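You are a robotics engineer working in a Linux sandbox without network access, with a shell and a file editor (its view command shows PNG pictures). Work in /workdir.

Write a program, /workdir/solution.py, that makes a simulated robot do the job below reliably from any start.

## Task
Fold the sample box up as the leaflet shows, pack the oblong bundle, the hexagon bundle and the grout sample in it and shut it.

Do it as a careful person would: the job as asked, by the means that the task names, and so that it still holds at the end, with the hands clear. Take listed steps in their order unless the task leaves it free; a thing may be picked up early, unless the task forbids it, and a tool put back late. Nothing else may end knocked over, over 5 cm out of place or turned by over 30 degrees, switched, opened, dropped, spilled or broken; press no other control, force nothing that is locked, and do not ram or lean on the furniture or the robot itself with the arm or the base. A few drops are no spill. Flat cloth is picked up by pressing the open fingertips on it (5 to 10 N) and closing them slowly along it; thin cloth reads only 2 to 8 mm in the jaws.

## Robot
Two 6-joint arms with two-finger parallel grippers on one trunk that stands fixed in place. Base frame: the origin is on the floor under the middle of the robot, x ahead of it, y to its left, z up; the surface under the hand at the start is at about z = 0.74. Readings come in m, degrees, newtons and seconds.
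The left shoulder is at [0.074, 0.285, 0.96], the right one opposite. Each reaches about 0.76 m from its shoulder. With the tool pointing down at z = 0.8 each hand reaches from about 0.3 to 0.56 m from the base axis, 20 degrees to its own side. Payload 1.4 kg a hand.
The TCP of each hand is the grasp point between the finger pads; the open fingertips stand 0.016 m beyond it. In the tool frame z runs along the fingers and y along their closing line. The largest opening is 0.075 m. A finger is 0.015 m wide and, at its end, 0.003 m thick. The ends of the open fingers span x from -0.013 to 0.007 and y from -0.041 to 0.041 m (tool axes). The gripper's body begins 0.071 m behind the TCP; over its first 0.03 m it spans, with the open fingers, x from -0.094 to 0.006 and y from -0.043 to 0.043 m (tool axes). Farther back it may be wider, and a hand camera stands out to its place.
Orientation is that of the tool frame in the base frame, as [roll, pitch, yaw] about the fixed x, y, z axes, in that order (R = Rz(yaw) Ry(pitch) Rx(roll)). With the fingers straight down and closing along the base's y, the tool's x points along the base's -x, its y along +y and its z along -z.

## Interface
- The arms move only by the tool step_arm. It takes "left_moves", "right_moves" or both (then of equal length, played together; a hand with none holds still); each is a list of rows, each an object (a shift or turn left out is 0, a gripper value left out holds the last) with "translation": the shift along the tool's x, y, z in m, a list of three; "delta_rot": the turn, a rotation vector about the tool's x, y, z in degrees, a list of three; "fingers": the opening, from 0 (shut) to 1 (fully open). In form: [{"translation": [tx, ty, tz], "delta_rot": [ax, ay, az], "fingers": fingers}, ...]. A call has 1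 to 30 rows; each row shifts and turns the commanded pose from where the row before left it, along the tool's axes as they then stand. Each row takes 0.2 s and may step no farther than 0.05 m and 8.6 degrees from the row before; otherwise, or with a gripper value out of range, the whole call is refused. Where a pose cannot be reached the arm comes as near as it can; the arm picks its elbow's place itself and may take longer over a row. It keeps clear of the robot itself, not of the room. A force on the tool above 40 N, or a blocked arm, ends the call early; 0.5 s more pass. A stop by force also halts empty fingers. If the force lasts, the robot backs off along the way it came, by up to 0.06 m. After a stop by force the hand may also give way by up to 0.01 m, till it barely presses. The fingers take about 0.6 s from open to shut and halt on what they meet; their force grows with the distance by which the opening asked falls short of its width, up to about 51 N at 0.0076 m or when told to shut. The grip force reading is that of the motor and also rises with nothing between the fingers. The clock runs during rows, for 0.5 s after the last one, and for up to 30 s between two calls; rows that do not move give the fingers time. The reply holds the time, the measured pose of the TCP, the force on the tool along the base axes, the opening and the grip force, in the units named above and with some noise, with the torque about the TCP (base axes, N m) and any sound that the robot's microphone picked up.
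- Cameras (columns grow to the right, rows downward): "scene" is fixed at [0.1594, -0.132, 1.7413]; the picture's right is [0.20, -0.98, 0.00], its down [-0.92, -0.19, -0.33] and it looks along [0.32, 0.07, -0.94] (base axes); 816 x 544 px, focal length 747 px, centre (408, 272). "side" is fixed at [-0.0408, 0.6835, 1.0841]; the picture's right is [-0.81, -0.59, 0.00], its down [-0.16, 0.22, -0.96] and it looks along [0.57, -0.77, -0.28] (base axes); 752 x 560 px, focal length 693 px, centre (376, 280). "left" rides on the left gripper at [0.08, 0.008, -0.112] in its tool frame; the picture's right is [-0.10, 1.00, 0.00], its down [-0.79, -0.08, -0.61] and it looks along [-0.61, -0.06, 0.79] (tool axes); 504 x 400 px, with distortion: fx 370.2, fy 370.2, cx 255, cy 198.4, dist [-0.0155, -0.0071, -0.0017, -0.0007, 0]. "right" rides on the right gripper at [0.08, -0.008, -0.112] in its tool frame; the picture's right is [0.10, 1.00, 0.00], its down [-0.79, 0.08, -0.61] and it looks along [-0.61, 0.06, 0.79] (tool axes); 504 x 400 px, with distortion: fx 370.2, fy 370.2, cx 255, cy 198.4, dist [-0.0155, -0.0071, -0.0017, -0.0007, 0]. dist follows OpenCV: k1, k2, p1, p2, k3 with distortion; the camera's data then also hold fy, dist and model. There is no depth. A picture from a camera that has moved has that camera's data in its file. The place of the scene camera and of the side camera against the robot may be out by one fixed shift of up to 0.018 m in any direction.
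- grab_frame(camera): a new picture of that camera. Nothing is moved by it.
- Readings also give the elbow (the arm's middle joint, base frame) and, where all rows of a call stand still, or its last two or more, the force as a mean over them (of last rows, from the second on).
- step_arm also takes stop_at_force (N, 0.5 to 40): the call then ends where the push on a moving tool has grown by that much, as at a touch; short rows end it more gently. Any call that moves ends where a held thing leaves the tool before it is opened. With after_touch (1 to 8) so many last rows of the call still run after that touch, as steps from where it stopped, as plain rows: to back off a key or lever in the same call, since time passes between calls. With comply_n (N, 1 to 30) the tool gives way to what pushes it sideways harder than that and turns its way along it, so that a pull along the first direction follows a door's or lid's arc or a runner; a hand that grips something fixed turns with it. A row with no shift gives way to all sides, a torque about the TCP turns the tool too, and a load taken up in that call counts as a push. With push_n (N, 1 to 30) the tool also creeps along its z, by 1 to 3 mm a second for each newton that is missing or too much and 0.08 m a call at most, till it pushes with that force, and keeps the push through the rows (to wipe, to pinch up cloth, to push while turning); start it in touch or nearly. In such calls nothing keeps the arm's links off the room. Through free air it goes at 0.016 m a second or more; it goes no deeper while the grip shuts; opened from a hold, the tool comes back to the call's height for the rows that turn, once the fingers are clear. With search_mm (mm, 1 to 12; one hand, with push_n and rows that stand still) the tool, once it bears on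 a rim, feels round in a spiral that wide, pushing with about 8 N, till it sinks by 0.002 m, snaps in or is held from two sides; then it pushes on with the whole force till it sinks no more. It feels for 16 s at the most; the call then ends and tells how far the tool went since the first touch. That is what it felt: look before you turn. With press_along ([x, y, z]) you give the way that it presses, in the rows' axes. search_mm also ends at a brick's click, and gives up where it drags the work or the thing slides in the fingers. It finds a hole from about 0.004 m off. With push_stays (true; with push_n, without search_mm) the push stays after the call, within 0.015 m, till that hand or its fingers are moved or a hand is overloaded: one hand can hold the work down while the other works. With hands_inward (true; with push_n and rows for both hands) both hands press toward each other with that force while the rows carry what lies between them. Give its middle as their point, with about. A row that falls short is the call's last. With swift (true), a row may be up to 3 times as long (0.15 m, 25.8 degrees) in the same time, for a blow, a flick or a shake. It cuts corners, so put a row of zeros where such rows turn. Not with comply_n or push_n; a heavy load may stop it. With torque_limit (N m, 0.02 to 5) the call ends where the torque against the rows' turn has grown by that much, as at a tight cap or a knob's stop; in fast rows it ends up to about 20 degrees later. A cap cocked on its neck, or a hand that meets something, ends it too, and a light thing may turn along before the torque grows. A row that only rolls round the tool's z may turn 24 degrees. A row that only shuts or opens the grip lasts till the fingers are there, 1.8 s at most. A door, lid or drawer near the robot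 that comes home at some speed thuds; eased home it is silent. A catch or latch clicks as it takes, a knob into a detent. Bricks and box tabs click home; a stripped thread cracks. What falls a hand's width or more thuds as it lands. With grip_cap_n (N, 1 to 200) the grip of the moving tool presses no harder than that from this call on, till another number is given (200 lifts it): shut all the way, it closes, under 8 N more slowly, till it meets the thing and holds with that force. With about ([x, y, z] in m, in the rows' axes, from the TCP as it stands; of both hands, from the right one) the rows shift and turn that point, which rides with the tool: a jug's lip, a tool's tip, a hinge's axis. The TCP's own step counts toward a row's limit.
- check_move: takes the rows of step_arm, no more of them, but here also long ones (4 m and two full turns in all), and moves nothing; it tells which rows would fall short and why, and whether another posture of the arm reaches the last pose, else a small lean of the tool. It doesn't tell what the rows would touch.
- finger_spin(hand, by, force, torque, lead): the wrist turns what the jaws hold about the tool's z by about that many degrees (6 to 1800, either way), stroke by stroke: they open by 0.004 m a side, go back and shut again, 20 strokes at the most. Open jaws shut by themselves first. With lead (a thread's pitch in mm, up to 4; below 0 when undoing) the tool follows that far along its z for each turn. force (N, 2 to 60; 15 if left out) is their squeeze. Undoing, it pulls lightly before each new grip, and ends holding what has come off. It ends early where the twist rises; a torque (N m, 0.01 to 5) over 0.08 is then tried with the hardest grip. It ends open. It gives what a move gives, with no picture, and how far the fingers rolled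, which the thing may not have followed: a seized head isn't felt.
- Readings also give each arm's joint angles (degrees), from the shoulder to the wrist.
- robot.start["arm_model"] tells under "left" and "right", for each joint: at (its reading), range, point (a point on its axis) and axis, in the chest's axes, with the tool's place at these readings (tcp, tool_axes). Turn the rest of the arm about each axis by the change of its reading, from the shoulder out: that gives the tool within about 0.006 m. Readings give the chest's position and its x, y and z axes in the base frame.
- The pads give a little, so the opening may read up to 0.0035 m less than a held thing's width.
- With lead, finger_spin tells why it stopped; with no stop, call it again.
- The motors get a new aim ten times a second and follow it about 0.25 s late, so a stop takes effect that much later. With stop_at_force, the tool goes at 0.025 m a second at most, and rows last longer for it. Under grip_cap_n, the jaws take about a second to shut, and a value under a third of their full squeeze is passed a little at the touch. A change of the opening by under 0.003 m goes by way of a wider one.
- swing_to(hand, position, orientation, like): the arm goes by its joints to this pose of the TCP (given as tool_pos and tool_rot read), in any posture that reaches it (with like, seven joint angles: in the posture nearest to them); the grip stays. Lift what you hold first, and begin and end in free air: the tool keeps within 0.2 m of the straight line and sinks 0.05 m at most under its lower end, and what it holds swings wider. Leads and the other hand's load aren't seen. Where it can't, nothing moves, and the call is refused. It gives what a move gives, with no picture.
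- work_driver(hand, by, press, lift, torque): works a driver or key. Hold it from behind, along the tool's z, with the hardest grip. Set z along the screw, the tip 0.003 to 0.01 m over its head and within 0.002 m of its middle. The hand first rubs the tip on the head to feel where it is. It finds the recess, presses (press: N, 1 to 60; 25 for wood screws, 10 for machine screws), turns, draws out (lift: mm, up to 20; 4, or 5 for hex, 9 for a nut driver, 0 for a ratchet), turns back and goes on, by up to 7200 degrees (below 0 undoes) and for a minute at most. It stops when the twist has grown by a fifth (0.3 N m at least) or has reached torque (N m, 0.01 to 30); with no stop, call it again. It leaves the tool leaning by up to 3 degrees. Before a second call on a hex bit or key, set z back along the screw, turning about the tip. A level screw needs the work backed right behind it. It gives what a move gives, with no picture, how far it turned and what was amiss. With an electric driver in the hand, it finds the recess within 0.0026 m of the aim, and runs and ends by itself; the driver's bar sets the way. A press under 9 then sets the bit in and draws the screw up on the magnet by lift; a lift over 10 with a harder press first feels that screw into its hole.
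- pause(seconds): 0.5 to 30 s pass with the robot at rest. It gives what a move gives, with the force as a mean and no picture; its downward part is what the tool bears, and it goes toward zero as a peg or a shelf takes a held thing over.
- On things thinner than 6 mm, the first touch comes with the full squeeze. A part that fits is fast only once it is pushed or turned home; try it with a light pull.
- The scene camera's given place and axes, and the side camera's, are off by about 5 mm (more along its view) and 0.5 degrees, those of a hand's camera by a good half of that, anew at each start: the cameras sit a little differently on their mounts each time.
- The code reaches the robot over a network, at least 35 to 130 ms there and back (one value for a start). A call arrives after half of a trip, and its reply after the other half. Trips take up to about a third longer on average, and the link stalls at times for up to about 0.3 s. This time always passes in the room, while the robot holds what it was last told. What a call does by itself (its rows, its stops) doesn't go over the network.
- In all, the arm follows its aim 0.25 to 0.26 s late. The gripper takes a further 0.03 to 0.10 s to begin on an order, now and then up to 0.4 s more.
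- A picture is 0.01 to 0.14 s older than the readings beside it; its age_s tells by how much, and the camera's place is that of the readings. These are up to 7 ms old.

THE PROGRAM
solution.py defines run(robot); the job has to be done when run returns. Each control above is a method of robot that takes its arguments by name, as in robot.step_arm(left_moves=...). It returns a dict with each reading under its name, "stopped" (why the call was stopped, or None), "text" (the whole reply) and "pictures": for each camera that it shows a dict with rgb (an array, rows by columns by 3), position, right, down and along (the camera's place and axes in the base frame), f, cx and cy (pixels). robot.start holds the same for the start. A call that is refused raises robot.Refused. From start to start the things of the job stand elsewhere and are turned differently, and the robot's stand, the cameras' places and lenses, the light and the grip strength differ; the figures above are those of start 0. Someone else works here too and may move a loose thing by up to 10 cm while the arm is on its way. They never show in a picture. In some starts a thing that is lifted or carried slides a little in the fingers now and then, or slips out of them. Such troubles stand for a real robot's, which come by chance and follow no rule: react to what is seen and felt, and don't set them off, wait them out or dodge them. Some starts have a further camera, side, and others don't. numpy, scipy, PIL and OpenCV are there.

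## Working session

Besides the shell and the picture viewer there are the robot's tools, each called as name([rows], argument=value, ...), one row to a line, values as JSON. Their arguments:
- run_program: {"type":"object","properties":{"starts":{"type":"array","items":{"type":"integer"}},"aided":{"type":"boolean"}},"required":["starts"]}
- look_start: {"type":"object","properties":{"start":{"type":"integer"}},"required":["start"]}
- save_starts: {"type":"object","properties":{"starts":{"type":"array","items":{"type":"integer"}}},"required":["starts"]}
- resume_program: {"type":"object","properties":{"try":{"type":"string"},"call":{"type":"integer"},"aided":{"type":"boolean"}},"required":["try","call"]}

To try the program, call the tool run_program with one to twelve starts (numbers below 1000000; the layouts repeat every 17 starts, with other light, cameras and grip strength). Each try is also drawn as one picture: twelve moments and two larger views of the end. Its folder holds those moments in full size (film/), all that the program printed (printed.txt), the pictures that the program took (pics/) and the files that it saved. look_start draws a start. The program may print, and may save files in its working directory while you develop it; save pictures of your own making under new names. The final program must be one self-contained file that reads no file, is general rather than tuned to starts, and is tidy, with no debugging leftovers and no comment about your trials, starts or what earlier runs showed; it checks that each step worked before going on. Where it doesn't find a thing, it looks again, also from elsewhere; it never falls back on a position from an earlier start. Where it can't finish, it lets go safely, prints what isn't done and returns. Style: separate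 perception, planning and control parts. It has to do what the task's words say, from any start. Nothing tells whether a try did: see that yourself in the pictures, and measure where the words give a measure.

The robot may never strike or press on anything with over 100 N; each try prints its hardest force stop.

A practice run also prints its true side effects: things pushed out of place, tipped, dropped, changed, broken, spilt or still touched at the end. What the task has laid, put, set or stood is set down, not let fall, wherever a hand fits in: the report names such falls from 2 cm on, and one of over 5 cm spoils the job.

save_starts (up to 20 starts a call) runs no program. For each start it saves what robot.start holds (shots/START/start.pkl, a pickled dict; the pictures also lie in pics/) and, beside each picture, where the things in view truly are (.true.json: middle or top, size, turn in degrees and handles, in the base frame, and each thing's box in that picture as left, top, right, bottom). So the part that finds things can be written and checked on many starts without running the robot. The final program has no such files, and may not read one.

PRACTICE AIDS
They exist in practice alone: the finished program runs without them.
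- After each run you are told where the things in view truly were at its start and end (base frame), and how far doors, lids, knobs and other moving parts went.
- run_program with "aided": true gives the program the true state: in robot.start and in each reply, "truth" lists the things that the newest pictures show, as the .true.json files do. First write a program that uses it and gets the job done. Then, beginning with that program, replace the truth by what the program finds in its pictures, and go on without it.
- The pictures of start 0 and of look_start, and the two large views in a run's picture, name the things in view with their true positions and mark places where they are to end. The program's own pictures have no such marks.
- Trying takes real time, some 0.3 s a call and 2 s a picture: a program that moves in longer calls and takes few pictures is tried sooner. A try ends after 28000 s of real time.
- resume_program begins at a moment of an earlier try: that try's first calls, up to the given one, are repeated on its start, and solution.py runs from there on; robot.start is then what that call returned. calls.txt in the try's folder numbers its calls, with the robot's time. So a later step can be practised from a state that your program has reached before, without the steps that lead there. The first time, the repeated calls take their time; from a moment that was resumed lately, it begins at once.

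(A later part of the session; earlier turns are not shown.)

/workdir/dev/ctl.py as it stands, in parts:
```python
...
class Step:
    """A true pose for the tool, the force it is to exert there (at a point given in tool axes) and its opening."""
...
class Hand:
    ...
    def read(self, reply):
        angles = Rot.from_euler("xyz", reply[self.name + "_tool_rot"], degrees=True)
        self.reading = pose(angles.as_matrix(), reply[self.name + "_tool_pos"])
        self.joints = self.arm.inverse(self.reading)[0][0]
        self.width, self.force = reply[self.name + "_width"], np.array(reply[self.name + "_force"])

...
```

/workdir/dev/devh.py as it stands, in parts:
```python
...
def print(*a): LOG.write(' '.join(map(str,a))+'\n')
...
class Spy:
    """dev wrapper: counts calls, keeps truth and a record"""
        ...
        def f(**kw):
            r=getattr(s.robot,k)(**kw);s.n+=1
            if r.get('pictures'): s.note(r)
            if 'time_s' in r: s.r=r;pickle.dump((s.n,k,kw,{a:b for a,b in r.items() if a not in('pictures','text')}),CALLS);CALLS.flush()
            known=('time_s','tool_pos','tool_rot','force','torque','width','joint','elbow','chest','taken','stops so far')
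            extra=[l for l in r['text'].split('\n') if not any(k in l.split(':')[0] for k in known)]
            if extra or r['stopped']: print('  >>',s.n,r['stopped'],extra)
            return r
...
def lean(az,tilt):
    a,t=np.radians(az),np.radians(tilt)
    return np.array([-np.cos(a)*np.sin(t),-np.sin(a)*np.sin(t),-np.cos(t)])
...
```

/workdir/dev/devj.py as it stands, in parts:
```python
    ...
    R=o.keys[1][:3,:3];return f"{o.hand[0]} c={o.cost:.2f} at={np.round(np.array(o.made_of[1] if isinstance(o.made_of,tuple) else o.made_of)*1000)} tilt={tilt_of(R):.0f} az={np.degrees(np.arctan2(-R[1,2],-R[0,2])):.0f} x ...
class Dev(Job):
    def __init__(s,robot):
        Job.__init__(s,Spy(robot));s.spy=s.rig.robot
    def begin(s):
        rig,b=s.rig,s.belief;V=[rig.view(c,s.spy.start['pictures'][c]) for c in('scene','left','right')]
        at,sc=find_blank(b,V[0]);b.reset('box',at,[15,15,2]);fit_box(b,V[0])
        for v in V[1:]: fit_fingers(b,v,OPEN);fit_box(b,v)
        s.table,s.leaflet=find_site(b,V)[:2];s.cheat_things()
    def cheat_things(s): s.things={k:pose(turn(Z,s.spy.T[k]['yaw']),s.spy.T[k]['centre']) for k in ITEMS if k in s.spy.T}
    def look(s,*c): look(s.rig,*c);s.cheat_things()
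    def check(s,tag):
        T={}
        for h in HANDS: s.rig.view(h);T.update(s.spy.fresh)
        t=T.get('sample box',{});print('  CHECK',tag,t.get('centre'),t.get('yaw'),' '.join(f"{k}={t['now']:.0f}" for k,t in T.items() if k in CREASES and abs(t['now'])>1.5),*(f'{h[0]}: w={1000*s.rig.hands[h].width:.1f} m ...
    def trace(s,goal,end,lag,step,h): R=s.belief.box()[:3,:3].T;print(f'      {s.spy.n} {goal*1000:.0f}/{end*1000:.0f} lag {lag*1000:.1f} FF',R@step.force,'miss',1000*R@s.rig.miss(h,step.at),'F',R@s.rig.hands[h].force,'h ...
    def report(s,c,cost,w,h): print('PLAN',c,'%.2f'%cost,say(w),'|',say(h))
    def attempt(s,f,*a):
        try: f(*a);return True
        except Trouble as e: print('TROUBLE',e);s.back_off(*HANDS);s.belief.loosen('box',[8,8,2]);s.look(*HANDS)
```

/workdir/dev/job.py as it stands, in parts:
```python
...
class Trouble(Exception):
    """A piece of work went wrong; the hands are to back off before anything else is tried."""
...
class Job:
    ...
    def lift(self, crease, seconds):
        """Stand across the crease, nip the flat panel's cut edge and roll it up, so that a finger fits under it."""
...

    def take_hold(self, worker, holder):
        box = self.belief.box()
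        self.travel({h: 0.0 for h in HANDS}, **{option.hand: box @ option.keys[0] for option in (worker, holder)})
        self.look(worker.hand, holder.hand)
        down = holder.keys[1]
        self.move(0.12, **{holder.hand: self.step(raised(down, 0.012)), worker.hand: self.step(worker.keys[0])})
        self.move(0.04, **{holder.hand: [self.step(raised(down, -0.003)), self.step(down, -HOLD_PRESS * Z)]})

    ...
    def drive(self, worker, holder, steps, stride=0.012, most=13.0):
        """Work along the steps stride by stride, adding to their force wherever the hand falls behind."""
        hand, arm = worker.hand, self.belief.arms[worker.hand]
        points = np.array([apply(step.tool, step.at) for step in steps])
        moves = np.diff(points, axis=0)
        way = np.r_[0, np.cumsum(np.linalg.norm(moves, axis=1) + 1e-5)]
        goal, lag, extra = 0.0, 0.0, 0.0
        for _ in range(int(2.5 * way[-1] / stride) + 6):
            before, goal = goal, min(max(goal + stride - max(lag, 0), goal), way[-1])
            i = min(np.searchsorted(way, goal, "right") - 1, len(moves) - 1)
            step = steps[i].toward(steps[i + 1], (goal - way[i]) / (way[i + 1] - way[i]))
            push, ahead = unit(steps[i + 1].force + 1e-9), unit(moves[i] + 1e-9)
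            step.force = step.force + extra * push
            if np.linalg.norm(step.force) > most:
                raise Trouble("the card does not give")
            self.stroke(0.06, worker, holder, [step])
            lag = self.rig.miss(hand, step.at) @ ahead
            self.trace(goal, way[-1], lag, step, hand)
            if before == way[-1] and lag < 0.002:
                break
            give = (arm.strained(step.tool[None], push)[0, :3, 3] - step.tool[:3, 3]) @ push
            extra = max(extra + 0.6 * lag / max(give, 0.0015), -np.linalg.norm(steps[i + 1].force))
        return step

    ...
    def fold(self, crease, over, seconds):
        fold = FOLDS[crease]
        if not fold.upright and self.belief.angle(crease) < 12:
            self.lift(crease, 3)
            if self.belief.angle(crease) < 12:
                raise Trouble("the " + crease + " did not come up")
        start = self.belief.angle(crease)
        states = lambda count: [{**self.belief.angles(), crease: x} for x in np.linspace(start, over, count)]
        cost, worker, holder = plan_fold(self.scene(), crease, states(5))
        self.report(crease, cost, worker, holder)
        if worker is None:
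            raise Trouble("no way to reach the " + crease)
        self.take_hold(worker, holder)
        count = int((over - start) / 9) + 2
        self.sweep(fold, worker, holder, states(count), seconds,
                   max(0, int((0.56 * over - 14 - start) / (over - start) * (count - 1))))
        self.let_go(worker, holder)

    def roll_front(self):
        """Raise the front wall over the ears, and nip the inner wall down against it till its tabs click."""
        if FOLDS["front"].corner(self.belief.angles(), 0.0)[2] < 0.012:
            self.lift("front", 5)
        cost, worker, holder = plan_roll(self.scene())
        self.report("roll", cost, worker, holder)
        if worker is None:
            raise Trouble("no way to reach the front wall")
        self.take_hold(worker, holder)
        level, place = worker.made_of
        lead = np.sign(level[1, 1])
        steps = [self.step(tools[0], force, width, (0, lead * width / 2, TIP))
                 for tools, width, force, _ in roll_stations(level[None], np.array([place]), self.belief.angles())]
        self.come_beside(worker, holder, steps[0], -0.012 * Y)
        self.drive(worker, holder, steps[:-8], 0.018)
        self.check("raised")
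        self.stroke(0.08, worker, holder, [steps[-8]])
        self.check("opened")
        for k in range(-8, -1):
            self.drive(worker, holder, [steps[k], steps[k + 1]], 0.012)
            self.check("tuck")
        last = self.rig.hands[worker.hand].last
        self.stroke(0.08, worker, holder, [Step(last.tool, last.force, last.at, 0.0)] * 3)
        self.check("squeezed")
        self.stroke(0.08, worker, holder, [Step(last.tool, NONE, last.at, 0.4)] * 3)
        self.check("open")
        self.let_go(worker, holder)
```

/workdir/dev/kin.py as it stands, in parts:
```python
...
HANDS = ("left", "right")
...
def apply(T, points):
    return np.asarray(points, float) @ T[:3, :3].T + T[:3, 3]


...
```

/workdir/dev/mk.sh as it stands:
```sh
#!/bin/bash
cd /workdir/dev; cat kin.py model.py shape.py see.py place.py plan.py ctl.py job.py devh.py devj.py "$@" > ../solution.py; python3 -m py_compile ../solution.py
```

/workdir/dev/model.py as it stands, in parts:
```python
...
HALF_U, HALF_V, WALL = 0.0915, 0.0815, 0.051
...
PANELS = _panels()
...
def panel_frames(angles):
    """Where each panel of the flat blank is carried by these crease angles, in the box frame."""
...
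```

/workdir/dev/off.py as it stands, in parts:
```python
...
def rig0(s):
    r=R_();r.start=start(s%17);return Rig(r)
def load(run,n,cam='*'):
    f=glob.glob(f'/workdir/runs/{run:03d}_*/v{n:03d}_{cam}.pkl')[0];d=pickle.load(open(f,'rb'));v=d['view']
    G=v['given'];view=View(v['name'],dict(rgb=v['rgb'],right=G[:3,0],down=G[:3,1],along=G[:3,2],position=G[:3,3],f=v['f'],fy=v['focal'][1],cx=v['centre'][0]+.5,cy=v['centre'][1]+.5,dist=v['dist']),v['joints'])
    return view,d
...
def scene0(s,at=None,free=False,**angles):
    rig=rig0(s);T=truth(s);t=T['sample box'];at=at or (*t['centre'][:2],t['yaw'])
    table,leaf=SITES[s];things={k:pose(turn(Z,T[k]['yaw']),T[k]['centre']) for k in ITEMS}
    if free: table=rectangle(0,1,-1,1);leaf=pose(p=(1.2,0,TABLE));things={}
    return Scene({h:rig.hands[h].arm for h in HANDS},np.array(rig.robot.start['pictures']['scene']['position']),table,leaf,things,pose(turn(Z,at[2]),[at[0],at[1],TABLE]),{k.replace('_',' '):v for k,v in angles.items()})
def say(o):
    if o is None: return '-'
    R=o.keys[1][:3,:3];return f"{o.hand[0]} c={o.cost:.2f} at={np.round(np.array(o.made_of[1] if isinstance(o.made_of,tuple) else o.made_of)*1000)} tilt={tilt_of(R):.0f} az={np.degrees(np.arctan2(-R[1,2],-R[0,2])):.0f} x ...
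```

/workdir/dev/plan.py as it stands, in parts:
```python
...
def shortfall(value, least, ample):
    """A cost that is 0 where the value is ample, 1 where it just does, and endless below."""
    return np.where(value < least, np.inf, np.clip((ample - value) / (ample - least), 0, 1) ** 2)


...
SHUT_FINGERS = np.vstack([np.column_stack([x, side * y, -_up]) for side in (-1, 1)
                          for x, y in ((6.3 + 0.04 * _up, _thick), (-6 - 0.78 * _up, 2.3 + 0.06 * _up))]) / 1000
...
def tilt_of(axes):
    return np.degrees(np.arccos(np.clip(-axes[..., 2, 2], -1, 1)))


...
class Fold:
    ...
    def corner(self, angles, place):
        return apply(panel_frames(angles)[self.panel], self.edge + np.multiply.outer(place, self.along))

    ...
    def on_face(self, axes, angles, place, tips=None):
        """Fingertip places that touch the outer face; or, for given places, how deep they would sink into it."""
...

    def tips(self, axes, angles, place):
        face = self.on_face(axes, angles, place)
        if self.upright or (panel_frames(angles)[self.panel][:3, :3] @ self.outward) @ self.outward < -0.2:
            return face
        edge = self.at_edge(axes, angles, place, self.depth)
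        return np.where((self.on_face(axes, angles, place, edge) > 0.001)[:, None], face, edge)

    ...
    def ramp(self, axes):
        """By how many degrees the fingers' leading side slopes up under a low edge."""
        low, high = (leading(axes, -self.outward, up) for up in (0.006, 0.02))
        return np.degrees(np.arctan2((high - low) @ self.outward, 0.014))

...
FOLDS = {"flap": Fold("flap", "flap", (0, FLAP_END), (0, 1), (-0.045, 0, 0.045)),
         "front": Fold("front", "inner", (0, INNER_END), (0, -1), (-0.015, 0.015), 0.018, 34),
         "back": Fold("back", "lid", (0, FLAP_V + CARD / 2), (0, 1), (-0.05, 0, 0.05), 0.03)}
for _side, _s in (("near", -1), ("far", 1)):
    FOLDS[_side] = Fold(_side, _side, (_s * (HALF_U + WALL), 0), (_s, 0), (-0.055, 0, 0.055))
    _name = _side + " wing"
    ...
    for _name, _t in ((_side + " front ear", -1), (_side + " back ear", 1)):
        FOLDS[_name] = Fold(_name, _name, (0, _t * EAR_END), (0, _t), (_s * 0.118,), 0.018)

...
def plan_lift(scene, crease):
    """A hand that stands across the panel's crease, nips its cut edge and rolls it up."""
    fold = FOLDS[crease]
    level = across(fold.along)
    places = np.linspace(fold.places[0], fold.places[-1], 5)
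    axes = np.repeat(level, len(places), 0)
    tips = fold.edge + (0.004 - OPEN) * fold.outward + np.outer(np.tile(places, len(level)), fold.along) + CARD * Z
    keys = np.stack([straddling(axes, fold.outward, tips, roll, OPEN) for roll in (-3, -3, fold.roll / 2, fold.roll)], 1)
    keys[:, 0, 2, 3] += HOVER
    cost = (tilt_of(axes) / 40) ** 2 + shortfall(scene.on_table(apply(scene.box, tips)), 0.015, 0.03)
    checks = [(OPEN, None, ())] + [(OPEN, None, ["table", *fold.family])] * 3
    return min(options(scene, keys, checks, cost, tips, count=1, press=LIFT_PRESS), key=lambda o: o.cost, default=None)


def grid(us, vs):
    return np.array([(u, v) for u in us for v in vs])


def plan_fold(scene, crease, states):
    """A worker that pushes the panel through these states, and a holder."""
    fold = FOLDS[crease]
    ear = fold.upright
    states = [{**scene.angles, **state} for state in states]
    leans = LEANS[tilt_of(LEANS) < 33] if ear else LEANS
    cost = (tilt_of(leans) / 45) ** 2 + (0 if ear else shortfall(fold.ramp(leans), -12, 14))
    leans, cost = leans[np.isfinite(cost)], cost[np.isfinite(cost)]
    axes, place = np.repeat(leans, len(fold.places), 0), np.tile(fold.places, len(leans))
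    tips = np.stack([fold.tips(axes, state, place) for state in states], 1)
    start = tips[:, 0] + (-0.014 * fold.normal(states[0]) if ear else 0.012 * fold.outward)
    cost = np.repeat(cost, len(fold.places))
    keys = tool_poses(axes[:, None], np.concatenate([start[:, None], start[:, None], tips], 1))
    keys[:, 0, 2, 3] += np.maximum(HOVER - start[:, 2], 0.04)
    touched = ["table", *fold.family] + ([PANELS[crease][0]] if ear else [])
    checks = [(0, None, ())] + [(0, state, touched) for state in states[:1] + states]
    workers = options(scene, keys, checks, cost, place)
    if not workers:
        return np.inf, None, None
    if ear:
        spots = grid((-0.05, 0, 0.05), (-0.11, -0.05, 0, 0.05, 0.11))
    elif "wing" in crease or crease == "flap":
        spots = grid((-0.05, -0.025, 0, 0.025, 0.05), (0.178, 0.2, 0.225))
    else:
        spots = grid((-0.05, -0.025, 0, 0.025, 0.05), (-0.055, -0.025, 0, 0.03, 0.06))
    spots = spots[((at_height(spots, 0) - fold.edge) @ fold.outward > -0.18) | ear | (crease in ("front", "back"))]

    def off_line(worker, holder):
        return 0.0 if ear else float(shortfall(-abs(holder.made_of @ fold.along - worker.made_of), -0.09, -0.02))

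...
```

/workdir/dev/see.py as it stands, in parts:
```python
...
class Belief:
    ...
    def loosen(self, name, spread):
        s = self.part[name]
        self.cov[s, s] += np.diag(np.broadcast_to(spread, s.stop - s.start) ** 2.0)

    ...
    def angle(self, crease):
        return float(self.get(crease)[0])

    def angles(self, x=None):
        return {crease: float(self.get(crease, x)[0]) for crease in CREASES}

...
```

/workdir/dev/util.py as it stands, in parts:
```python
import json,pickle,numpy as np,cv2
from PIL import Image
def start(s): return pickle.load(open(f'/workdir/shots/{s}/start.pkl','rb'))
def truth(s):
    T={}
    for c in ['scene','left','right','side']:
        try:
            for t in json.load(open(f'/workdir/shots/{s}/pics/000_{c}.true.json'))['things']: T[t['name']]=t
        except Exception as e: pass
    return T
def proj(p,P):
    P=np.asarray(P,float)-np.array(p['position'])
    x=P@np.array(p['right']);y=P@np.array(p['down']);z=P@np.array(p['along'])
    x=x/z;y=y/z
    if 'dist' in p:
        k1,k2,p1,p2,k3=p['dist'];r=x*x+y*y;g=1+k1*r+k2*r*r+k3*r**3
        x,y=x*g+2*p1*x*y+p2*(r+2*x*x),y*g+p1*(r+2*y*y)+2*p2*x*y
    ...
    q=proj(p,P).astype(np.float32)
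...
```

```bash
cd /workdir/runs; grep -v ' LOOK' 020_start0/log.txt | cut -c1-150 | head -64; grep -E 'PLAN|CHECK (rol|hel|ov)|TROUBLE|>>' 020_start0/log.txt | tail -n 12| cut -c1-150; for s in 8 11; do echo; grep -E 'PLAN|CHECK (rol|hel|ov)|TROUBLE|>>' 020_start$s/log.txt | cut -c1-150; done
```

```text
PLAN lift near 0.00 l c=0.00 at=[-72.  55.   3.] tilt=3 az=-180 x=90 | -
  CHECK down [0.415, -0.011, 0.741] 27.0  l: w=74.9 miss=[ 2.2 -0.8  1.8] Fz=19.6
  CHECK nipped [0.415, -0.011, 0.741] 27.0  l: w=71.8 miss=[ 3.2 -1.2  2.6] Fz=19.5
  CHECK rolled [0.416, -0.011, 0.741] 26.0 near=44 l: w=65.0 miss=[-0.3 -3.9  7.1] Fz=19.0
  CHECK held [0.417, -0.01, 0.741] 26.0 near=18 l: w=47.7 miss=[-0.9 -3.4 10.9] Fz=20.3
PLAN near 0.63 r c=0.24 at=0.0 tilt=16 az=-158 x=92 | l c=0.07 at=[25. 60.  3.] tilt=12 az=30 x=149
  CHECK outside [0.417, -0.01, 0.741] 26.0 near=18 l: w=0.0 miss=[ 0.6 -3.3  5.4] Fz=10.2 r: w=0.0 miss=[ 3.8 -1.4 -1.4] Fz=6.0
      35 12/102 lag 2.7 FF [1.5 0.  0.7] miss [ 3.9 -2.4  1. ] F [-2.5 -1.1 -1.7] hold [ 0.6 -3.2  5.4] w 0.0
      36 21/102 lag 3.4 FF [2.6 0.  1.3] miss [ 4.9 -2.1  0.5] F [-4.2 -0.8 -3.6] hold [ 1.5 -2.7  5.2] w 0.0
      37 30/102 lag 6.4 FF [3.3 0.  1.6] miss [ 7.6 -2.2  1.4] F [-2.5  0.9 -3.8] hold [ 1.9 -2.5  5.3] w 0.0
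      38 36/102 lag 7.2 FF [3.8 0.  1.8] miss [ 7.5 -0.8  1.9] F [-5.4 -0.  -1.3] hold [ 1.7 -2.9  5.2] w 0.0
      39 40/102 lag 5.2 FF [4.5 0.  2. ] miss [ 5.6 -0.7  0.4] F [-8.6 -0.9  1.3] hold [ 0.8 -2.9  5.2] w 0.0
      40 47/102 lag 4.1 FF [5.3 0.  1.7] miss [ 4.9 -0.1 -1.7] F [-9.6 -2.1  4.2] hold [ 0.7 -2.9  5.3] w 0.0
      41 55/102 lag -14.8 FF [6.2 0.  0.9] miss [-13.5  -0.4  -8.6] F [-6.2  0.2 -0.8] hold [ 1.  -2.8  5. ] w 0.0
      42 67/102 lag -7.3 FF [ 5.8  0.  -0.3] miss [-15.9   2.3  -7.4] F [-6.  -0.9  0.7] hold [ 1.3 -3.7  5. ] w 0.0
      43 79/102 lag -13.4 FF [ 5.7  0.  -2.1] miss [-14.6   2.9  -4.8] F [-7.2 -1.3  1.8] hold [ 1.2 -3.4  5. ] w 0.0
      44 91/102 lag -5.9 FF [ 4.3 -0.  -3.2] miss [-11.    4.6  -4.6] F [-5.9  0.6  1.8] hold [ 0.3 -3.8  5.1] w 0.0
      45 102/102 lag 3.3 FF [ 2.5 -0.  -3.5] miss [-4.8  4.4 -9.2] F [-6.5 -1.6  8.4] hold [-0.4 -3.1  5.2] w 0.0
      46 102/102 lag 1.8 FF [ 3.2 -0.  -4.6] miss [-6.1  4.7 -8.2] F [-5.  -1.2  8.5] hold [ 0.2 -2.9  5.2] w 0.0
  CHECK over [0.421, -0.007, 0.741] 28.0 near=142 near front ear=-14 near back ear=-14 l: w=0.0 miss=[ 0.2 -2.9  5.2] Fz=11.0 r: w=0.0 miss=[-6.1  4.7
PLAN lift far 0.00 l c=0.49 at=[72. 55.  3.] tilt=8 az=67 x=90 | -
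  CHECK down [0.421, -0.007, 0.741] 28.0 near back ear=-4 near=84 l: w=74.6 miss=[ 2.1 -5.2  5.2] Fz=18.3
  CHECK nipped [0.422, -0.007, 0.741] 28.0 near back ear=-4 near=84 l: w=71.6 miss=[ 0.  -4.3  5.5] Fz=19.0
  CHECK rolled [0.422, -0.007, 0.741] 28.0 far=43 near back ear=-4 near=84 l: w=65.8 miss=[ 5.7 -4.6  5.8] Fz=19.6
  CHECK held [0.422, -0.007, 0.741] 28.0 far=17 near back ear=-4 near=84 l: w=47.0 miss=[ 7.6 -4.9  9.2] Fz=17.5
PLAN far 0.63 l c=0.59 at=55.0 tilt=32 az=68 x=174 | r c=0.00 at=[-25.  30.   3.] tilt=0 az=-180 x=120
  CHECK outside [0.422, -0.007, 0.741] 28.0 near=84 far=17 near back ear=-4 near front ear=-4 l: w=0.0 miss=[ 1.4 -1.   0. ] Fz=0.2 r: w=0.0 miss=[ 3.
      88 12/103 lag 1.7 FF [-1.4 -0.   0.8] miss [ 2.3 -0.7  3.2] F [ 6.1 -4.2 -1.3] hold [ 2.7  0.7 -1.3] w 0.0
      89 22/103 lag 1.5 FF [-2.6  0.   1.5] miss [ 2.4 -0.5  3.6] F [ 6.2 -2.2 -2.9] hold [ 2.5  0.8 -1.3] w 0.0
      90 33/103 lag 2.1 FF [-3.1  0.   1.8] miss [ 0.6 -0.6  4.3] F [ 7.7 -3.3 -3.1] hold [ 2.1  0.8 -1. ] w 0.0
      91 43/103 lag -2.0 FF [-3.9  0.   1.8] miss [ 3.5 -0.4  2.4] F [ 6.5 -2.  -1.9] hold [ 2.1  0.8 -1. ] w 0.0
      92 55/103 lag -5.3 FF [-4.7  0.   0.9] miss [ 5.8 -0.5  2.2] F [ 7.8 -2.1 -1.1] hold [ 1.7  0.6 -1.1] w 0.0
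      93 67/103 lag -7.0 FF [-4.9 -0.  -0.3] miss [ 5.8 -2.5  3. ] F [ 7.1 -2.   0.3] hold [ 1.8  0.7 -1.1] w 0.0
      94 79/103 lag -8.8 FF [-4.8 -0.  -1.8] miss [ 8.4 -3.5  4.7] F [ 5.9 -1.4  1.2] hold [ 1.8  0.6 -1.1] w 0.0
      95 91/103 lag -8.0 FF [-4.  -0.  -3.1] miss [ 6.3 -4.3  5.6] F [ 6.4 -3.2  0. ] hold [ 2.   0.6 -1.2] w 0.0
      96 103/103 lag 1.1 FF [-2.9 -0.  -4. ] miss [-2.  -4.1  0.6] F [ 5.  -0.2  5.5] hold [ 2.   0.8 -1.1] w 0.0
      97 103/103 lag 1.2 FF [-2.9 -0.  -4.2] miss [-2.  -4.2  0.4] F [6.1 0.2 4.9] hold [ 2.2  0.9 -1.1] w 0.0
      98 103/103 lag 0.4 FF [-3.  -0.  -4.3] miss [-1.5 -4.5  0.9] F [ 5.  -0.3  5.5] hold [ 2.2  0.9 -1.1] w 0.0
  CHECK over [0.422, -0.007, 0.741] 28.0 far back ear=-8 far=138 near=84 near back ear=-4 near front ear=-4 far front ear=-8 l: w=0.0 miss=[-1.5 -4.5 
PLAN near front ear 0.00 r c=0.00 at=-118.0 tilt=0 az=-180 x=135 | l c=0.00 at=[ 50. 110.   3.] tilt=0 az=-180 x=30
  CHECK outside [0.422, -0.007, 0.741] 28.0 near front ear=-4 far=82 near=84 near back ear=-4 l: w=0.0 miss=[ 4.5 -1.3  2.6] Fz=11.5 r: w=0.0 miss=[2.
      116 18/128 lag 0.9 FF [0.3 0.1 0. ] miss [ 1.   0.7 -0.7] F [-4.4  1.   0.7] hold [ 4.9 -1.   2.5] w 0.0
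      117 35/128 lag 1.8 FF [0.5 0.3 0.1] miss [1.8 0.2 0.4] F [-4.1 -0.5 -0.2] hold [ 4.7 -0.6  2.6] w 0.0
      118 51/128 lag -1.1 FF [0.7 0.7 0.1] miss [-0.5 -1.5  0.3] F [-4.   0.4  0.4] hold [ 4.9 -1.1  2.5] w 0.0
      119 69/128 lag -0.9 FF [0.4 1.1 0. ] miss [ 1.3 -2.1 -0.2] F [-3.5 -1.2 -0.2] hold [ 4.1 -1.1  2.6] w 0.0
      120 87/128 lag -2.4 FF [-0.2  1.4 -0. ] miss [ 4.7 -3.2  0.4] F [-4.5 -0.6  0.1] hold [ 3.9 -0.5  2.3] w 0.0
      121 105/128 lag -3.9 FF [-0.7  1.2 -0.1] miss [ 7.  -1.6  3.1] F [ 2.2 -1.2 -0.8] hold [ 4.2 -0.9  2.4] w 0.0
      122 123/128 lag -6.9 FF [-1.   0.9 -0.1] miss [ 7.5 -2.1  3.1] F [ 0.4 -1.5 -0.9] hold [ 3.3 -1.3  2.7] w 0.0
      123 128/128 lag -3.9 FF [-0.7  0.4 -0.1] miss [ 3.8 -1.5  2.4] F [ 3.7 -1.2 -0.5] hold [ 3.1 -1.6  2.6] w 0.0
      124 128/128 lag -3.5 FF [-0.4  0.2 -0. ] miss [ 3.3 -1.5  2.4] F [ 2.3 -1.  -0.7] hold [ 3.3 -1.6  2.8] w 0.0
  CHECK over [0.421, -0.007, 0.741] 28.0 near front ear=151 near=76 far=82 near back ear=-4 l: w=0.0 miss=[ 3.3 -1.6  2.8] Fz=10.4 r: w=0.0 miss=[ 3.3
PLAN far front ear 0.47 r c=0.46 at=118.0 tilt=24 az=-158 x=-87 | l c=0.00 at=[-50. 110.   3.] tilt=0 az=-180 x=-150
  CHECK outside [0.421, -0.007, 0.741] 28.0 near back ear=-4 near=76 far=82 l: w=0.0 miss=[ 1.8 -3.5  2. ] Fz=10.0 r: w=0.0 miss=[ 2.4 -0.5  1.2] Fz=0
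      143 18/138 lag 2.7 FF [-0.4  0.2  0.1] miss [-1.3 -3.6  1.7] F [ 5.8 -0.5 -0.3] hold [ 1.3 -3.3  1.5] w 0.0
      144 33/138 lag 2.4 FF [-0.7  0.7  0.1] miss [-2.2 -5.1  1.6] F [5.2 0.1 0.1] hold [ 0.9 -2.8  1.5] w 0.0
      145 49/138 lag 2.3 FF [-0.6  1.3  0.1] miss [-5.9 -4.1 -0.4] F [ 6.1 -2.7 -0.8] hold [ 1.  -2.6  1.4] w 0.0
      146 65/138 lag 3.4 FF [-0.4  1.9  0.1] miss [-8.7 -2.8 -4.4] F [ 5.  -2.8 -0.2] hold [ 1.7 -2.6  1.5] w 0.0
      147 79/138 lag -2.6 FF [ 0.1  2.4 -0. ] miss [-12.4  -5.6  -6.8] F [ 0.9 -3.   0. ] hold [ 1.7 -2.3  1.5] w 0.0
      148 97/138 lag 4.0 FF [ 0.8  2.2 -0.1] miss [-15.8   5.   -9. ] F [ 1.3 -4.  -0.1] hold [ 1.8 -2.4  1.5] w 0.0
      149 111/138 lag -14.6 FF [ 1.6  2.5 -0.2] miss [-22.6  -9.5 -17.2] F [-3.7 -1.3  0.9] hold [ 2.9 -1.9  1.8] w 0.0
      150 129/138 lag -14.6 FF [ 1.3  1.2 -0.2] miss [-21.7  -3.4 -17.4] F [-2.8 -1.7  2.7] hold [ 1.9 -2.9  1.8] w 0.0
      151 138/138 lag -10.4 FF [ 0.5  0.3 -0.1] miss [-17.9   1.5 -17.3] F [-0.9 -0.3  3. ] hold [ 1.9 -3.   1.8] w 0.0
      152 138/138 lag -10.3 FF [-0.  0. -0.] miss [-17.8   1.4 -17.3] F [-0.7 -0.9  2.9] hold [ 2.  -3.4  1.8] w 0.0
  CHECK over [0.42, -0.009, 0.741] 27.0 near back ear=-4 far=100 near=76 l: w=0.0 miss=[ 2.  -3.4  1.8] Fz=11.9 r: w=0.0 miss=[-17.8   1.4 -17.3] Fz=2
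  CHECK rolled [0.422, -0.007, 0.741] 28.0 far=43 near back ear=-4 near=84 l: w=65.8 miss=[ 5.7 -4.6  5.8] Fz=19.6
  CHECK held [0.422, -0.007, 0.741] 28.0 far=17 near back ear=-4 near=84 l: w=47.0 miss=[ 7.6 -4.9  9.2] Fz=17.5
PLAN far 0.63 l c=0.59 at=55.0 tilt=32 az=68 x=174 | r c=0.00 at=[-25.  30.   3.] tilt=0 az=-180 x=120
  CHECK over [0.422, -0.007, 0.741] 28.0 far back ear=-8 far=138 near=84 near back ear=-4 near front ear=-4 far front ear=-8 l: w=0.0 miss=[-1.5 -4.5 
PLAN near front ear 0.00 r c=0.00 at=-118.0 tilt=0 az=-180 x=135 | l c=0.00 at=[ 50. 110.   3.] tilt=0 az=-180 x=30
  CHECK over [0.421, -0.007, 0.741] 28.0 near front ear=151 near=76 far=82 near back ear=-4 l: w=0.0 miss=[ 3.3 -1.6  2.8] Fz=10.4 r: w=0.0 miss=[ 3.3
PLAN far front ear 0.47 r c=0.46 at=118.0 tilt=24 az=-158 x=-87 | l c=0.00 at=[-50. 110.   3.] tilt=0 az=-180 x=-150
  CHECK over [0.42, -0.009, 0.741] 27.0 near back ear=-4 far=100 near=76 l: w=0.0 miss=[ 2.  -3.4  1.8] Fz=11.9 r: w=0.0 miss=[-17.8   1.4 -17.3] Fz=2
PLAN near back ear 0.22 l c=0.13 at=-118.0 tilt=16 az=-0 x=47 | r c=0.09 at=[ -50. -110.    3.] tilt=12 az=-90 x=180
  CHECK over [0.411, -0.014, 0.742] 24.0 near back ear=154 near front ear=87 near=82 far=82 l: w=0.0 miss=[ 6.6 -1.2 -2.8] Fz=0.4 r: w=0.0 miss=[ 4.5 
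PLAN far back ear 0.02 l c=0.00 at=118.0 tilt=0 az=-180 x=180 | r c=0.02 at=[   0. -110.    3.] tilt=0 az=-180 x=120
  CHECK over [0.411, -0.014, 0.741] 24.0 far back ear=158 far=76 near front ear=87 near=79 near back ear=87 l: w=0.0 miss=[-12.5   3.9  -3.6] Fz=1.8 r

PLAN lift near 0.00 l c=0.00 at=[-72. -28.   3.] tilt=3 az=-180 x=90 | -
  CHECK rolled [0.394, 0.106, 0.741] 38.0 near=9 l: w=58.8 miss=[-2.5 -0.3  1.9] Fz=23.2
  CHECK held [0.393, 0.106, 0.741] 38.0 near=9 l: w=47.3 miss=[-5.6  0.1  4.6] Fz=22.2
TROUBLE the near did not come up
PLAN lift near 0.00 l c=0.00 at=[-72. -28.   3.] tilt=3 az=-180 x=90 | -
  CHECK rolled [0.393, 0.106, 0.741] 38.0 near=48 l: w=58.7 miss=[0.2 0.  2. ] Fz=21.0
  CHECK held [0.395, 0.109, 0.741] 39.0 near=41 l: w=49.1 miss=[4.2 0.4 3.9] Fz=21.0
PLAN near 0.51 r c=0.21 at=-55.0 tilt=16 az=180 x=90 | l c=0.07 at=[ 25. -25.   3.] tilt=12 az=30 x=149
  CHECK over [0.395, 0.11, 0.741] 39.0 near front ear=-22 near=144 near back ear=-22 l: w=0.0 miss=[ 1.5 -2.2  1.4] Fz=13.3 r: w=0.0 miss=[ 1.4  5.1 -
PLAN lift far 0.00 l c=0.02 at=[72. 55.  3.] tilt=3 az=-0 x=90 | -
  CHECK rolled [0.398, 0.112, 0.741] 39.0 far=13 near=86 near back ear=-12 l: w=59.1 miss=[ 3.6 -0.8  4.8] Fz=16.0
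  CHECK held [0.398, 0.112, 0.741] 39.0 far=13 near=86 near back ear=-12 l: w=47.6 miss=[ 7.9 -0.8  7.8] Fz=19.3
PLAN far 0.53 l c=0.44 at=55.0 tilt=24 az=68 x=158 | r c=0.09 at=[-25.  30.   3.] tilt=12 az=180 x=119
  CHECK over [0.398, 0.112, 0.741] 39.0 far back ear=-10 far=139 near=86 near back ear=-12 near front ear=-12 far front ear=-10 l: w=0.0 miss=[-1.3 -5
PLAN near front ear 0.03 r c=0.03 at=-118.0 tilt=8 az=135 x=158 | l c=0.00 at=[-50. 110.   3.] tilt=0 az=-180 x=180
  CHECK over [0.4, 0.122, 0.741] 43.0 near front ear=165 near=66 near back ear=-12 far=81 l: w=0.0 miss=[-1.1 -4.3  0.8] Fz=11.6 r: w=0.0 miss=[ 9.1 -
PLAN far front ear 0.60 l c=0.29 at=118.0 tilt=24 az=112 x=163 | r c=0.29 at=[ -50. -110.    3.] tilt=24 az=-150 x=120
  CHECK over [0.358, 0.108, 0.742] 58.0 far front ear=7 near front ear=96 far=101 near=70 near back ear=-12 l: w=0.0 miss=[-12.1   0.9   0.1] Fz=-0.7 
PLAN near back ear 0.53 l c=0.16 at=-118.0 tilt=16 az=-0 x=69 | r c=0.37 at=[ -50. -110.    3.] tilt=24 az=-120 x=150
  CHECK over [0.36, 0.109, 0.742] 57.0 near front ear=96 near=70 near back ear=-12 far=83 far front ear=3 l: w=0.0 miss=[3.9 0.9 0.1] Fz=0.1 r: w=0.0 
PLAN far back ear 0.07 l c=0.00 at=118.0 tilt=0 az=-180 x=90 | r c=0.07 at=[ -50. -110.    3.] tilt=12 az=-150 x=91
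  CHECK over [0.36, 0.109, 0.742] 57.0 far=85 near front ear=96 far front ear=3 near=70 near back ear=-12 l: w=0.0 miss=[-4.8  0.2 -1.1] Fz=0.6 r: w=0

PLAN lift near 0.00 l c=0.00 at=[-72.  55.   3.] tilt=3 az=-180 x=90 | -
  CHECK rolled [0.434, 0.075, 0.741] 16.0 near=8 l: w=48.7 miss=[-4.1 -0.8  5.3] Fz=20.6
  CHECK held [0.433, 0.074, 0.741] 16.0 near=8 l: w=46.9 miss=[-4.  -0.5  5.4] Fz=20.9
TROUBLE the near did not come up
PLAN lift near 0.00 l c=0.00 at=[-72.  55.   3.] tilt=3 az=-180 x=90 | -
  CHECK rolled [0.436, 0.075, 0.741] 16.0 near=45 l: w=55.4 miss=[ 2.3 -0.2  3.2] Fz=26.1
  CHECK held [0.439, 0.076, 0.741] 16.0 near=40 l: w=49.3 miss=[4.4 0.1 4.8] Fz=20.3
PLAN near 0.89 r c=0.35 at=-55.0 tilt=24 az=-135 x=-85 | l c=0.28 at=[25.  0.  3.] tilt=24 az=60 x=150
  CHECK over [0.439, 0.076, 0.741] 16.0 near front ear=-10 near=139 near back ear=-10 l: w=0.0 miss=[ 1.7 -3.   1.8] Fz=11.9 r: w=0.0 miss=[-0.6 -5.  
PLAN lift far 0.00 - | -
TROUBLE no way to lift the far
PLAN lift far 0.00 - | -
TROUBLE no way to lift the far
PLAN near front ear 0.00 r c=0.00 at=-118.0 tilt=0 az=-180 x=112 | l c=0.00 at=[  0. 110.   3.] tilt=0 az=-180 x=150
  CHECK over [0.439, 0.076, 0.741] 16.0 near front ear=153 near=75 l: w=0.0 miss=[ 0.4 -1.4  1. ] Fz=11.1 r: w=0.0 miss=[ 7.4 -1.9  3.7] Fz=-0.9
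PLAN near back ear 0.07 l c=0.00 at=-118.0 tilt=0 az=-180 x=-135 | r c=0.07 at=[   0. -110.    3.] tilt=12 az=180 x=180
  CHECK over [0.439, 0.076, 0.742] 16.0 near back ear=153 near=71 near front ear=87 l: w=0.0 miss=[5.9 0.9 1. ] Fz=0.6 r: w=0.0 miss=[ 0.8 -1.3  2.2] 
```

```bash
cd /workdir/runs; head -12 020_start0/calls.txt | cut -c1-120; tail -3 020_start0/calls.txt | cut -c1-120; tail -2 020_start0/log.txt | cut -c1-100; ls 020_start0 | grep -v '^[ov][0-9]'; du -sh . ; df -h /workdir | tail -1
```

```text
1 11.7 s step_arm
2 11.7 s grab_frame
3 13.5 s grab_frame
4 16.6 s step_arm
5 16.7 s grab_frame
6 19.2 s step_arm
7 20.0 s step_arm
8 20.8 s step_arm
9 21.6 s step_arm
10 23.8 s step_arm
11 23.8 s grab_frame
12 23.9 s grab_frame
208 298.1 s step_arm
209 298.2 s grab_frame
210 299.3 s grab_frame
210 LOOK right ok [411.1  -6.1  25.3] ([0.411, -0.014], 24.0, 0) near=79 nfe=87/87 nbe=87/87 far=75/
BEFORE ROLL 210
calls.pkl
calls.txt
film
film.png
log.txt
pics
printed.txt
solution.py
795M	.
/dev/vda        252G  2.3G   79G   3% /
```

```bash
cd /workdir/dev; python3 - <<'E'
s=open('plan.py').read()
s=s.replace('''    def tips(self, axes, angles, place):
        face = self.on_face(axes, angles, place)
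        if self.upright or (''','''    def on_upright(self, axes, angles, place):
        """Fingertip places that touch a standing panel at the set distance from its end, however the fingers lean."""
        frame = panel_frames(angles)[self.panel]
        points = np.einsum("nij,mj->nmi", frame[:3, :3].T @ axes, SHUT_FINGERS)
        beside = np.abs(points @ self.along + place[:, None]) < HALF_U + WALL
        sunk = np.where(beside, points[..., 2], -1)
        weight = np.exp((sunk - sunk.max(1, keepdims=True)) / 0.002)
        out = (weight * (points @ self.outward)).sum(1) / weight.sum(1)
        return apply(frame, self.edge + np.outer(place, self.along) - np.outer(self.depth + out, self.outward) -
                     np.outer(sunk.max(1), Z))

    def tips(self, axes, angles, place):
        if self.upright:
            return self.on_upright(axes, angles, place)
        face = self.on_face(axes, angles, place)
        if (''')
s=s.replace("(0, _t), (_s * 0.118,), 0.018)","(0, _t), (_s * 0.122,), 0.017)")
s=s.replace("(_s, 0), (-0.055, 0, 0.055))","(_s, 0), (-0.055, 0, 0.055), 0.016)")
s=s.replace('''["table", *fold.family] + ([PANELS[crease][0]] if ear else [])''','''["table", *fold.family]''')
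s=s.replace("cost = (tilt_of(leans) / 45) ** 2 + (0 if ear else shortfall(fold.ramp(leans), -12, 14))","cost = (tilt_of(leans) / 28) ** 2 if ear else (tilt_of(leans) / 45) ** 2 + shortfall(fold.ramp(leans), -12, 14)")
s=s.replace('''        return 0.0 if ear else float(shortfall(-abs(holder.made_of @ fold.along - worker.made_of), -0.09, -0.02))''','''        if ear:
            return 2 * float(shortfall(-np.linalg.norm(holder.made_of[:2] - worker.keys[3][:2, 3]), -0.3, -0.1))
        return float(shortfall(-abs(holder.made_of @ fold.along - worker.made_of), -0.09, -0.02))''')
s=s.replace("spots = grid((-0.05, 0, 0.05), (-0.11, -0.05, 0, 0.05, 0.11))","spots = grid((-0.05, 0, 0.05), (-0.1, -0.055, -0.02, 0.02, 0.055, 0.1))")
open('plan.py','w').write(s)
s=open('job.py').read()
s=s.replace("extra = max(extra + 0.6 * lag / max(give, 0.0015),","extra = max(extra + 0.6 * (lag - np.clip(lag, -0.002, 0.002)) / max(give, 0.002),")
s=s.replace("if before == way[-1] and lag < 0.002:","if goal == way[-1] and lag < 0.004:").replace("before, goal = goal, min(","goal = min(")
s=s.replace('''        if not fold.upright and self.belief.angle(crease) < 12:
            self.lift(crease, 3)
            if self.belief.angle(crease) < 12:
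                raise Trouble("the " + crease + " did not come up")
''','''        if not fold.upright:
            self.start_up(crease)
''')
s=s.replace('''        if FOLDS["front"].corner(self.belief.angles(), 0.0)[2] < 0.012:
            self.lift("front", 5)
''','''        self.start_up("front")
''')
s=s.replace('''    def take_hold(''','''    def start_up(self, crease):
        """Lift a flat panel till its edge stays high enough."""
        for tries in range(4, -1, -1):
            if FOLDS[crease].corner(self.belief.angles(), 0.0)[2] > 0.0115:
                return
            if not tries:
                raise Trouble("the " + crease + " did not come up")
            self.lift(crease, 3)

    def take_hold(''')
open('job.py','w').write(s)
s=open('devj.py').read()
i=s.index('class Dev');j=s.index('    def begin')
s=s[:i]+'''import os,glob
class Dev(Job):
    def __init__(s,robot,resume=None):
        spy=Spy(robot)
        if resume:
            d=pickle.load(open(glob.glob('/workdir/runs/'+resume+'.pkl')[0],'rb'));spy.start=d['start']
        Job.__init__(s,spy);s.spy=spy
        if resume:
            s.belief.mean,s.belief.cov=d['belief'];spy.n,spy.T=d['spy'];s.__dict__.update(d['job'])
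            for h,H in s.rig.hands.items():
                H.__dict__.update(d['hands'][h]);H.read(robot.start)
                if H.last is not None: H.last=Step(**H.last)
        else: s.begin()
    def save(s):
        hands={h:{k:(v.__dict__ if k=='last' and v is not None else v) for k,v in H.__dict__.items() if k!='arm'} for h,H in s.rig.hands.items()}
        pickle.dump(dict(start=s.spy.start,belief=(s.belief.mean,s.belief.cov),spy=(s.spy.n,s.spy.T),hands=hands,job={k:getattr(s,k) for k in('things','table','leaflet')}),open(f'ck{s.spy.n}.pkl','wb'));print('CKPT',s.spy.n)
'''+s[j:]
s=s.replace("try: f(*a);return True","try: f(*a);s.save();return True").replace("s.belief.loosen('box',[8,8,2]);s.look(*HANDS)","s.belief.loosen('box',[8,8,2]);s.look(*HANDS);s.save()")
open('devj.py','w').write(s)
E
cat > t3.py <<'E'
exec(open('/workdir/dev/off.py').read())
import time
for s in (0,8,11,15,6,9,13):
    sc=scene0(s,near=83,far=83);rig=rig0(s)
    for c in ('near front ear','far front ear','near back ear','far back ear'):
        cost,w,h=plan_fold(sc,c,[{c:x} for x in np.linspace(0,150,5)]);print(s,c,round(cost,2),say(w),say(h))
print(w.keys[:,:3,3]*1000)
E
python3 t3.py
```

```text
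0 near front ear 0.6 r c=0.00 at=-122.0 tilt=0 az=-180 x=135 l c=0.00 at=[-50. 100.   3.] tilt=0 az=-180 x=180
0 far front ear 1.58 r c=0.78 at=122.0 tilt=24 az=-158 x=93 l c=0.07 at=[ 50. 100.   3.] tilt=12 az=150 x=-149
0 near back ear 1.15 l c=0.33 at=-122.0 tilt=16 az=-0 x=47 r c=0.16 at=[ -50. -100.    3.] tilt=12 az=-60 x=-179
0 far back ear 0.75 l c=0.06 at=122.0 tilt=0 az=-180 x=135 r c=0.00 at=[-50. -55.   3.] tilt=0 az=-180 x=120
8 near front ear 0.58 r c=0.08 at=-122.0 tilt=8 az=-135 x=157 l c=0.07 at=[-50.  55.   3.] tilt=12 az=-0 x=180
8 far front ear 1.4 l c=0.73 at=122.0 tilt=24 az=112 x=163 r c=0.12 at=[ -50. -100.    3.] tilt=12 az=-120 x=121
8 near back ear 1.56 l c=0.48 at=-122.0 tilt=16 az=-0 x=47 r c=0.07 at=[ -50. -100.    3.] tilt=12 az=-150 x=179
8 far back ear 0.77 l c=0.05 at=122.0 tilt=0 az=-180 x=135 r c=0.11 at=[  0. -55.   3.] tilt=12 az=180 x=119
11 near front ear 0.63 r c=0.00 at=-122.0 tilt=0 az=-180 x=158 l c=0.00 at=[-50. 100.   3.] tilt=0 az=-180 x=180
11 far front ear 1.91 r c=1.11 at=122.0 tilt=24 az=-158 x=93 l c=0.07 at=[ 50. 100.   3.] tilt=12 az=150 x=-149
11 near back ear 0.64 l c=0.00 at=-122.0 tilt=0 az=-180 x=-135 r c=0.04 at=[ -50. -100.    3.] tilt=0 az=-180 x=180
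11 far back ear 0.52 l c=0.08 at=122.0 tilt=8 az=135 x=135 r c=0.07 at=[  0. -55.   3.] tilt=12 az=-120 x=121
15 near front ear 0.99 r c=0.04 at=-122.0 tilt=0 az=-180 x=112 l c=0.07 at=[  0. 100.   3.] tilt=12 az=120 x=151
15 far front ear 1.07 r c=0.33 at=122.0 tilt=16 az=-158 x=133 l c=0.35 at=[50. 55.  3.] tilt=12 az=120 x=-179
15 near back ear 2.46 l c=0.67 at=-122.0 tilt=16 az=-0 x=90 r c=0.37 at=[  50. -100.    3.] tilt=24 az=-150 x=175
15 far back ear 0.84 l c=0.33 at=122.0 tilt=16 az=112 x=160 r c=0.07 at=[  0. -55.   3.] tilt=0 az=-180 x=120
6 near front ear 1.19 r c=0.61 at=-122.0 tilt=8 az=-22 x=135 l c=0.00 at=[-50. 100.   3.] tilt=0 az=-180 x=180
6 far front ear 0.57 r c=0.08 at=122.0 tilt=8 az=-90 x=-113 l c=0.07 at=[-50.  20.   3.] tilt=12 az=-150 x=-119
6 near back ear 0.66 l c=0.00 at=-122.0 tilt=0 az=-180 x=-158 r c=0.00 at=[ -50. -100.    3.] tilt=0 az=-180 x=150
6 far back ear 1.33 l c=0.33 at=122.0 tilt=16 az=158 x=-92 r c=0.11 at=[   0. -100.    3.] tilt=12 az=-120 x=150
9 near front ear 0.63 r c=0.00 at=-122.0 tilt=0 az=-180 x=158 l c=0.00 at=[-50. 100.   3.] tilt=0 az=-180 x=180
9 far front ear 1.28 r c=0.47 at=122.0 tilt=16 az=180 x=111 l c=0.07 at=[ 50. 100.   3.] tilt=12 az=150 x=-179
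9 near back ear 0.53 l c=0.33 at=-122.0 tilt=16 az=90 x=-137 r c=0.00 at=[-50. -55.   3.] tilt=0 az=-180 x=180
9 far back ear 0.88 l c=0.09 at=122.0 tilt=8 az=158 x=-135 r c=0.07 at=[  50. -100.    3.] tilt=12 az=180 x=180
13 near front ear 0.63 r c=0.00 at=-122.0 tilt=0 az=-180 x=158 l c=0.00 at=[-50. 100.   3.] tilt=0 az=-180 x=180
13 far front ear 1.85 r c=0.74 at=122.0 tilt=24 az=180 x=90 l c=0.34 at=[ 50. 100.   3.] tilt=12 az=120 x=-179
13 near back ear 0.69 l c=0.44 at=-122.0 tilt=16 az=68 x=-137 r c=0.00 at=[-50. -55.   3.] tilt=0 az=-180 x=180
13 far back ear 0.86 l c=0.44 at=122.0 tilt=16 az=90 x=180 r c=0.00 at=[-50. -20.   3.] tilt=0 az=-180 x=150
[[120.3 118.3  99.2]
 [120.3 118.3  42.9]
 [106.4 118.3  44.6]
 [ 80.3 116.3  47.8]
 [ 63.   96.2  50. ]
 [ 45.8  68.6  52.1]
 [ 56.8  45.6  50.7]]
```

```bash
cd /workdir/dev; cat > e12.py <<'E'
def run(robot):
    j=Dev(robot)
    for c in ('near','far'):
        j.attempt(j.fold,c,139,9) or j.attempt(j.fold,c,139,9)
    for c in ('near front ear','far front ear','near back ear','far back ear'):
        for k in range(2):
            if j.belief.angle(c.split()[0])>60 and j.belief.angle(c)<80: j.attempt(j.fold,c,150,2)
    print('BEFORE ROLL',j.spy.n)
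    if min(j.belief.angle(c) for c in('near front ear','far front ear'))>70:
        j.attempt(j.start_up,'front');j.attempt(j.roll_front)
E
./mk.sh e12.py
```

```text
(no output)
```

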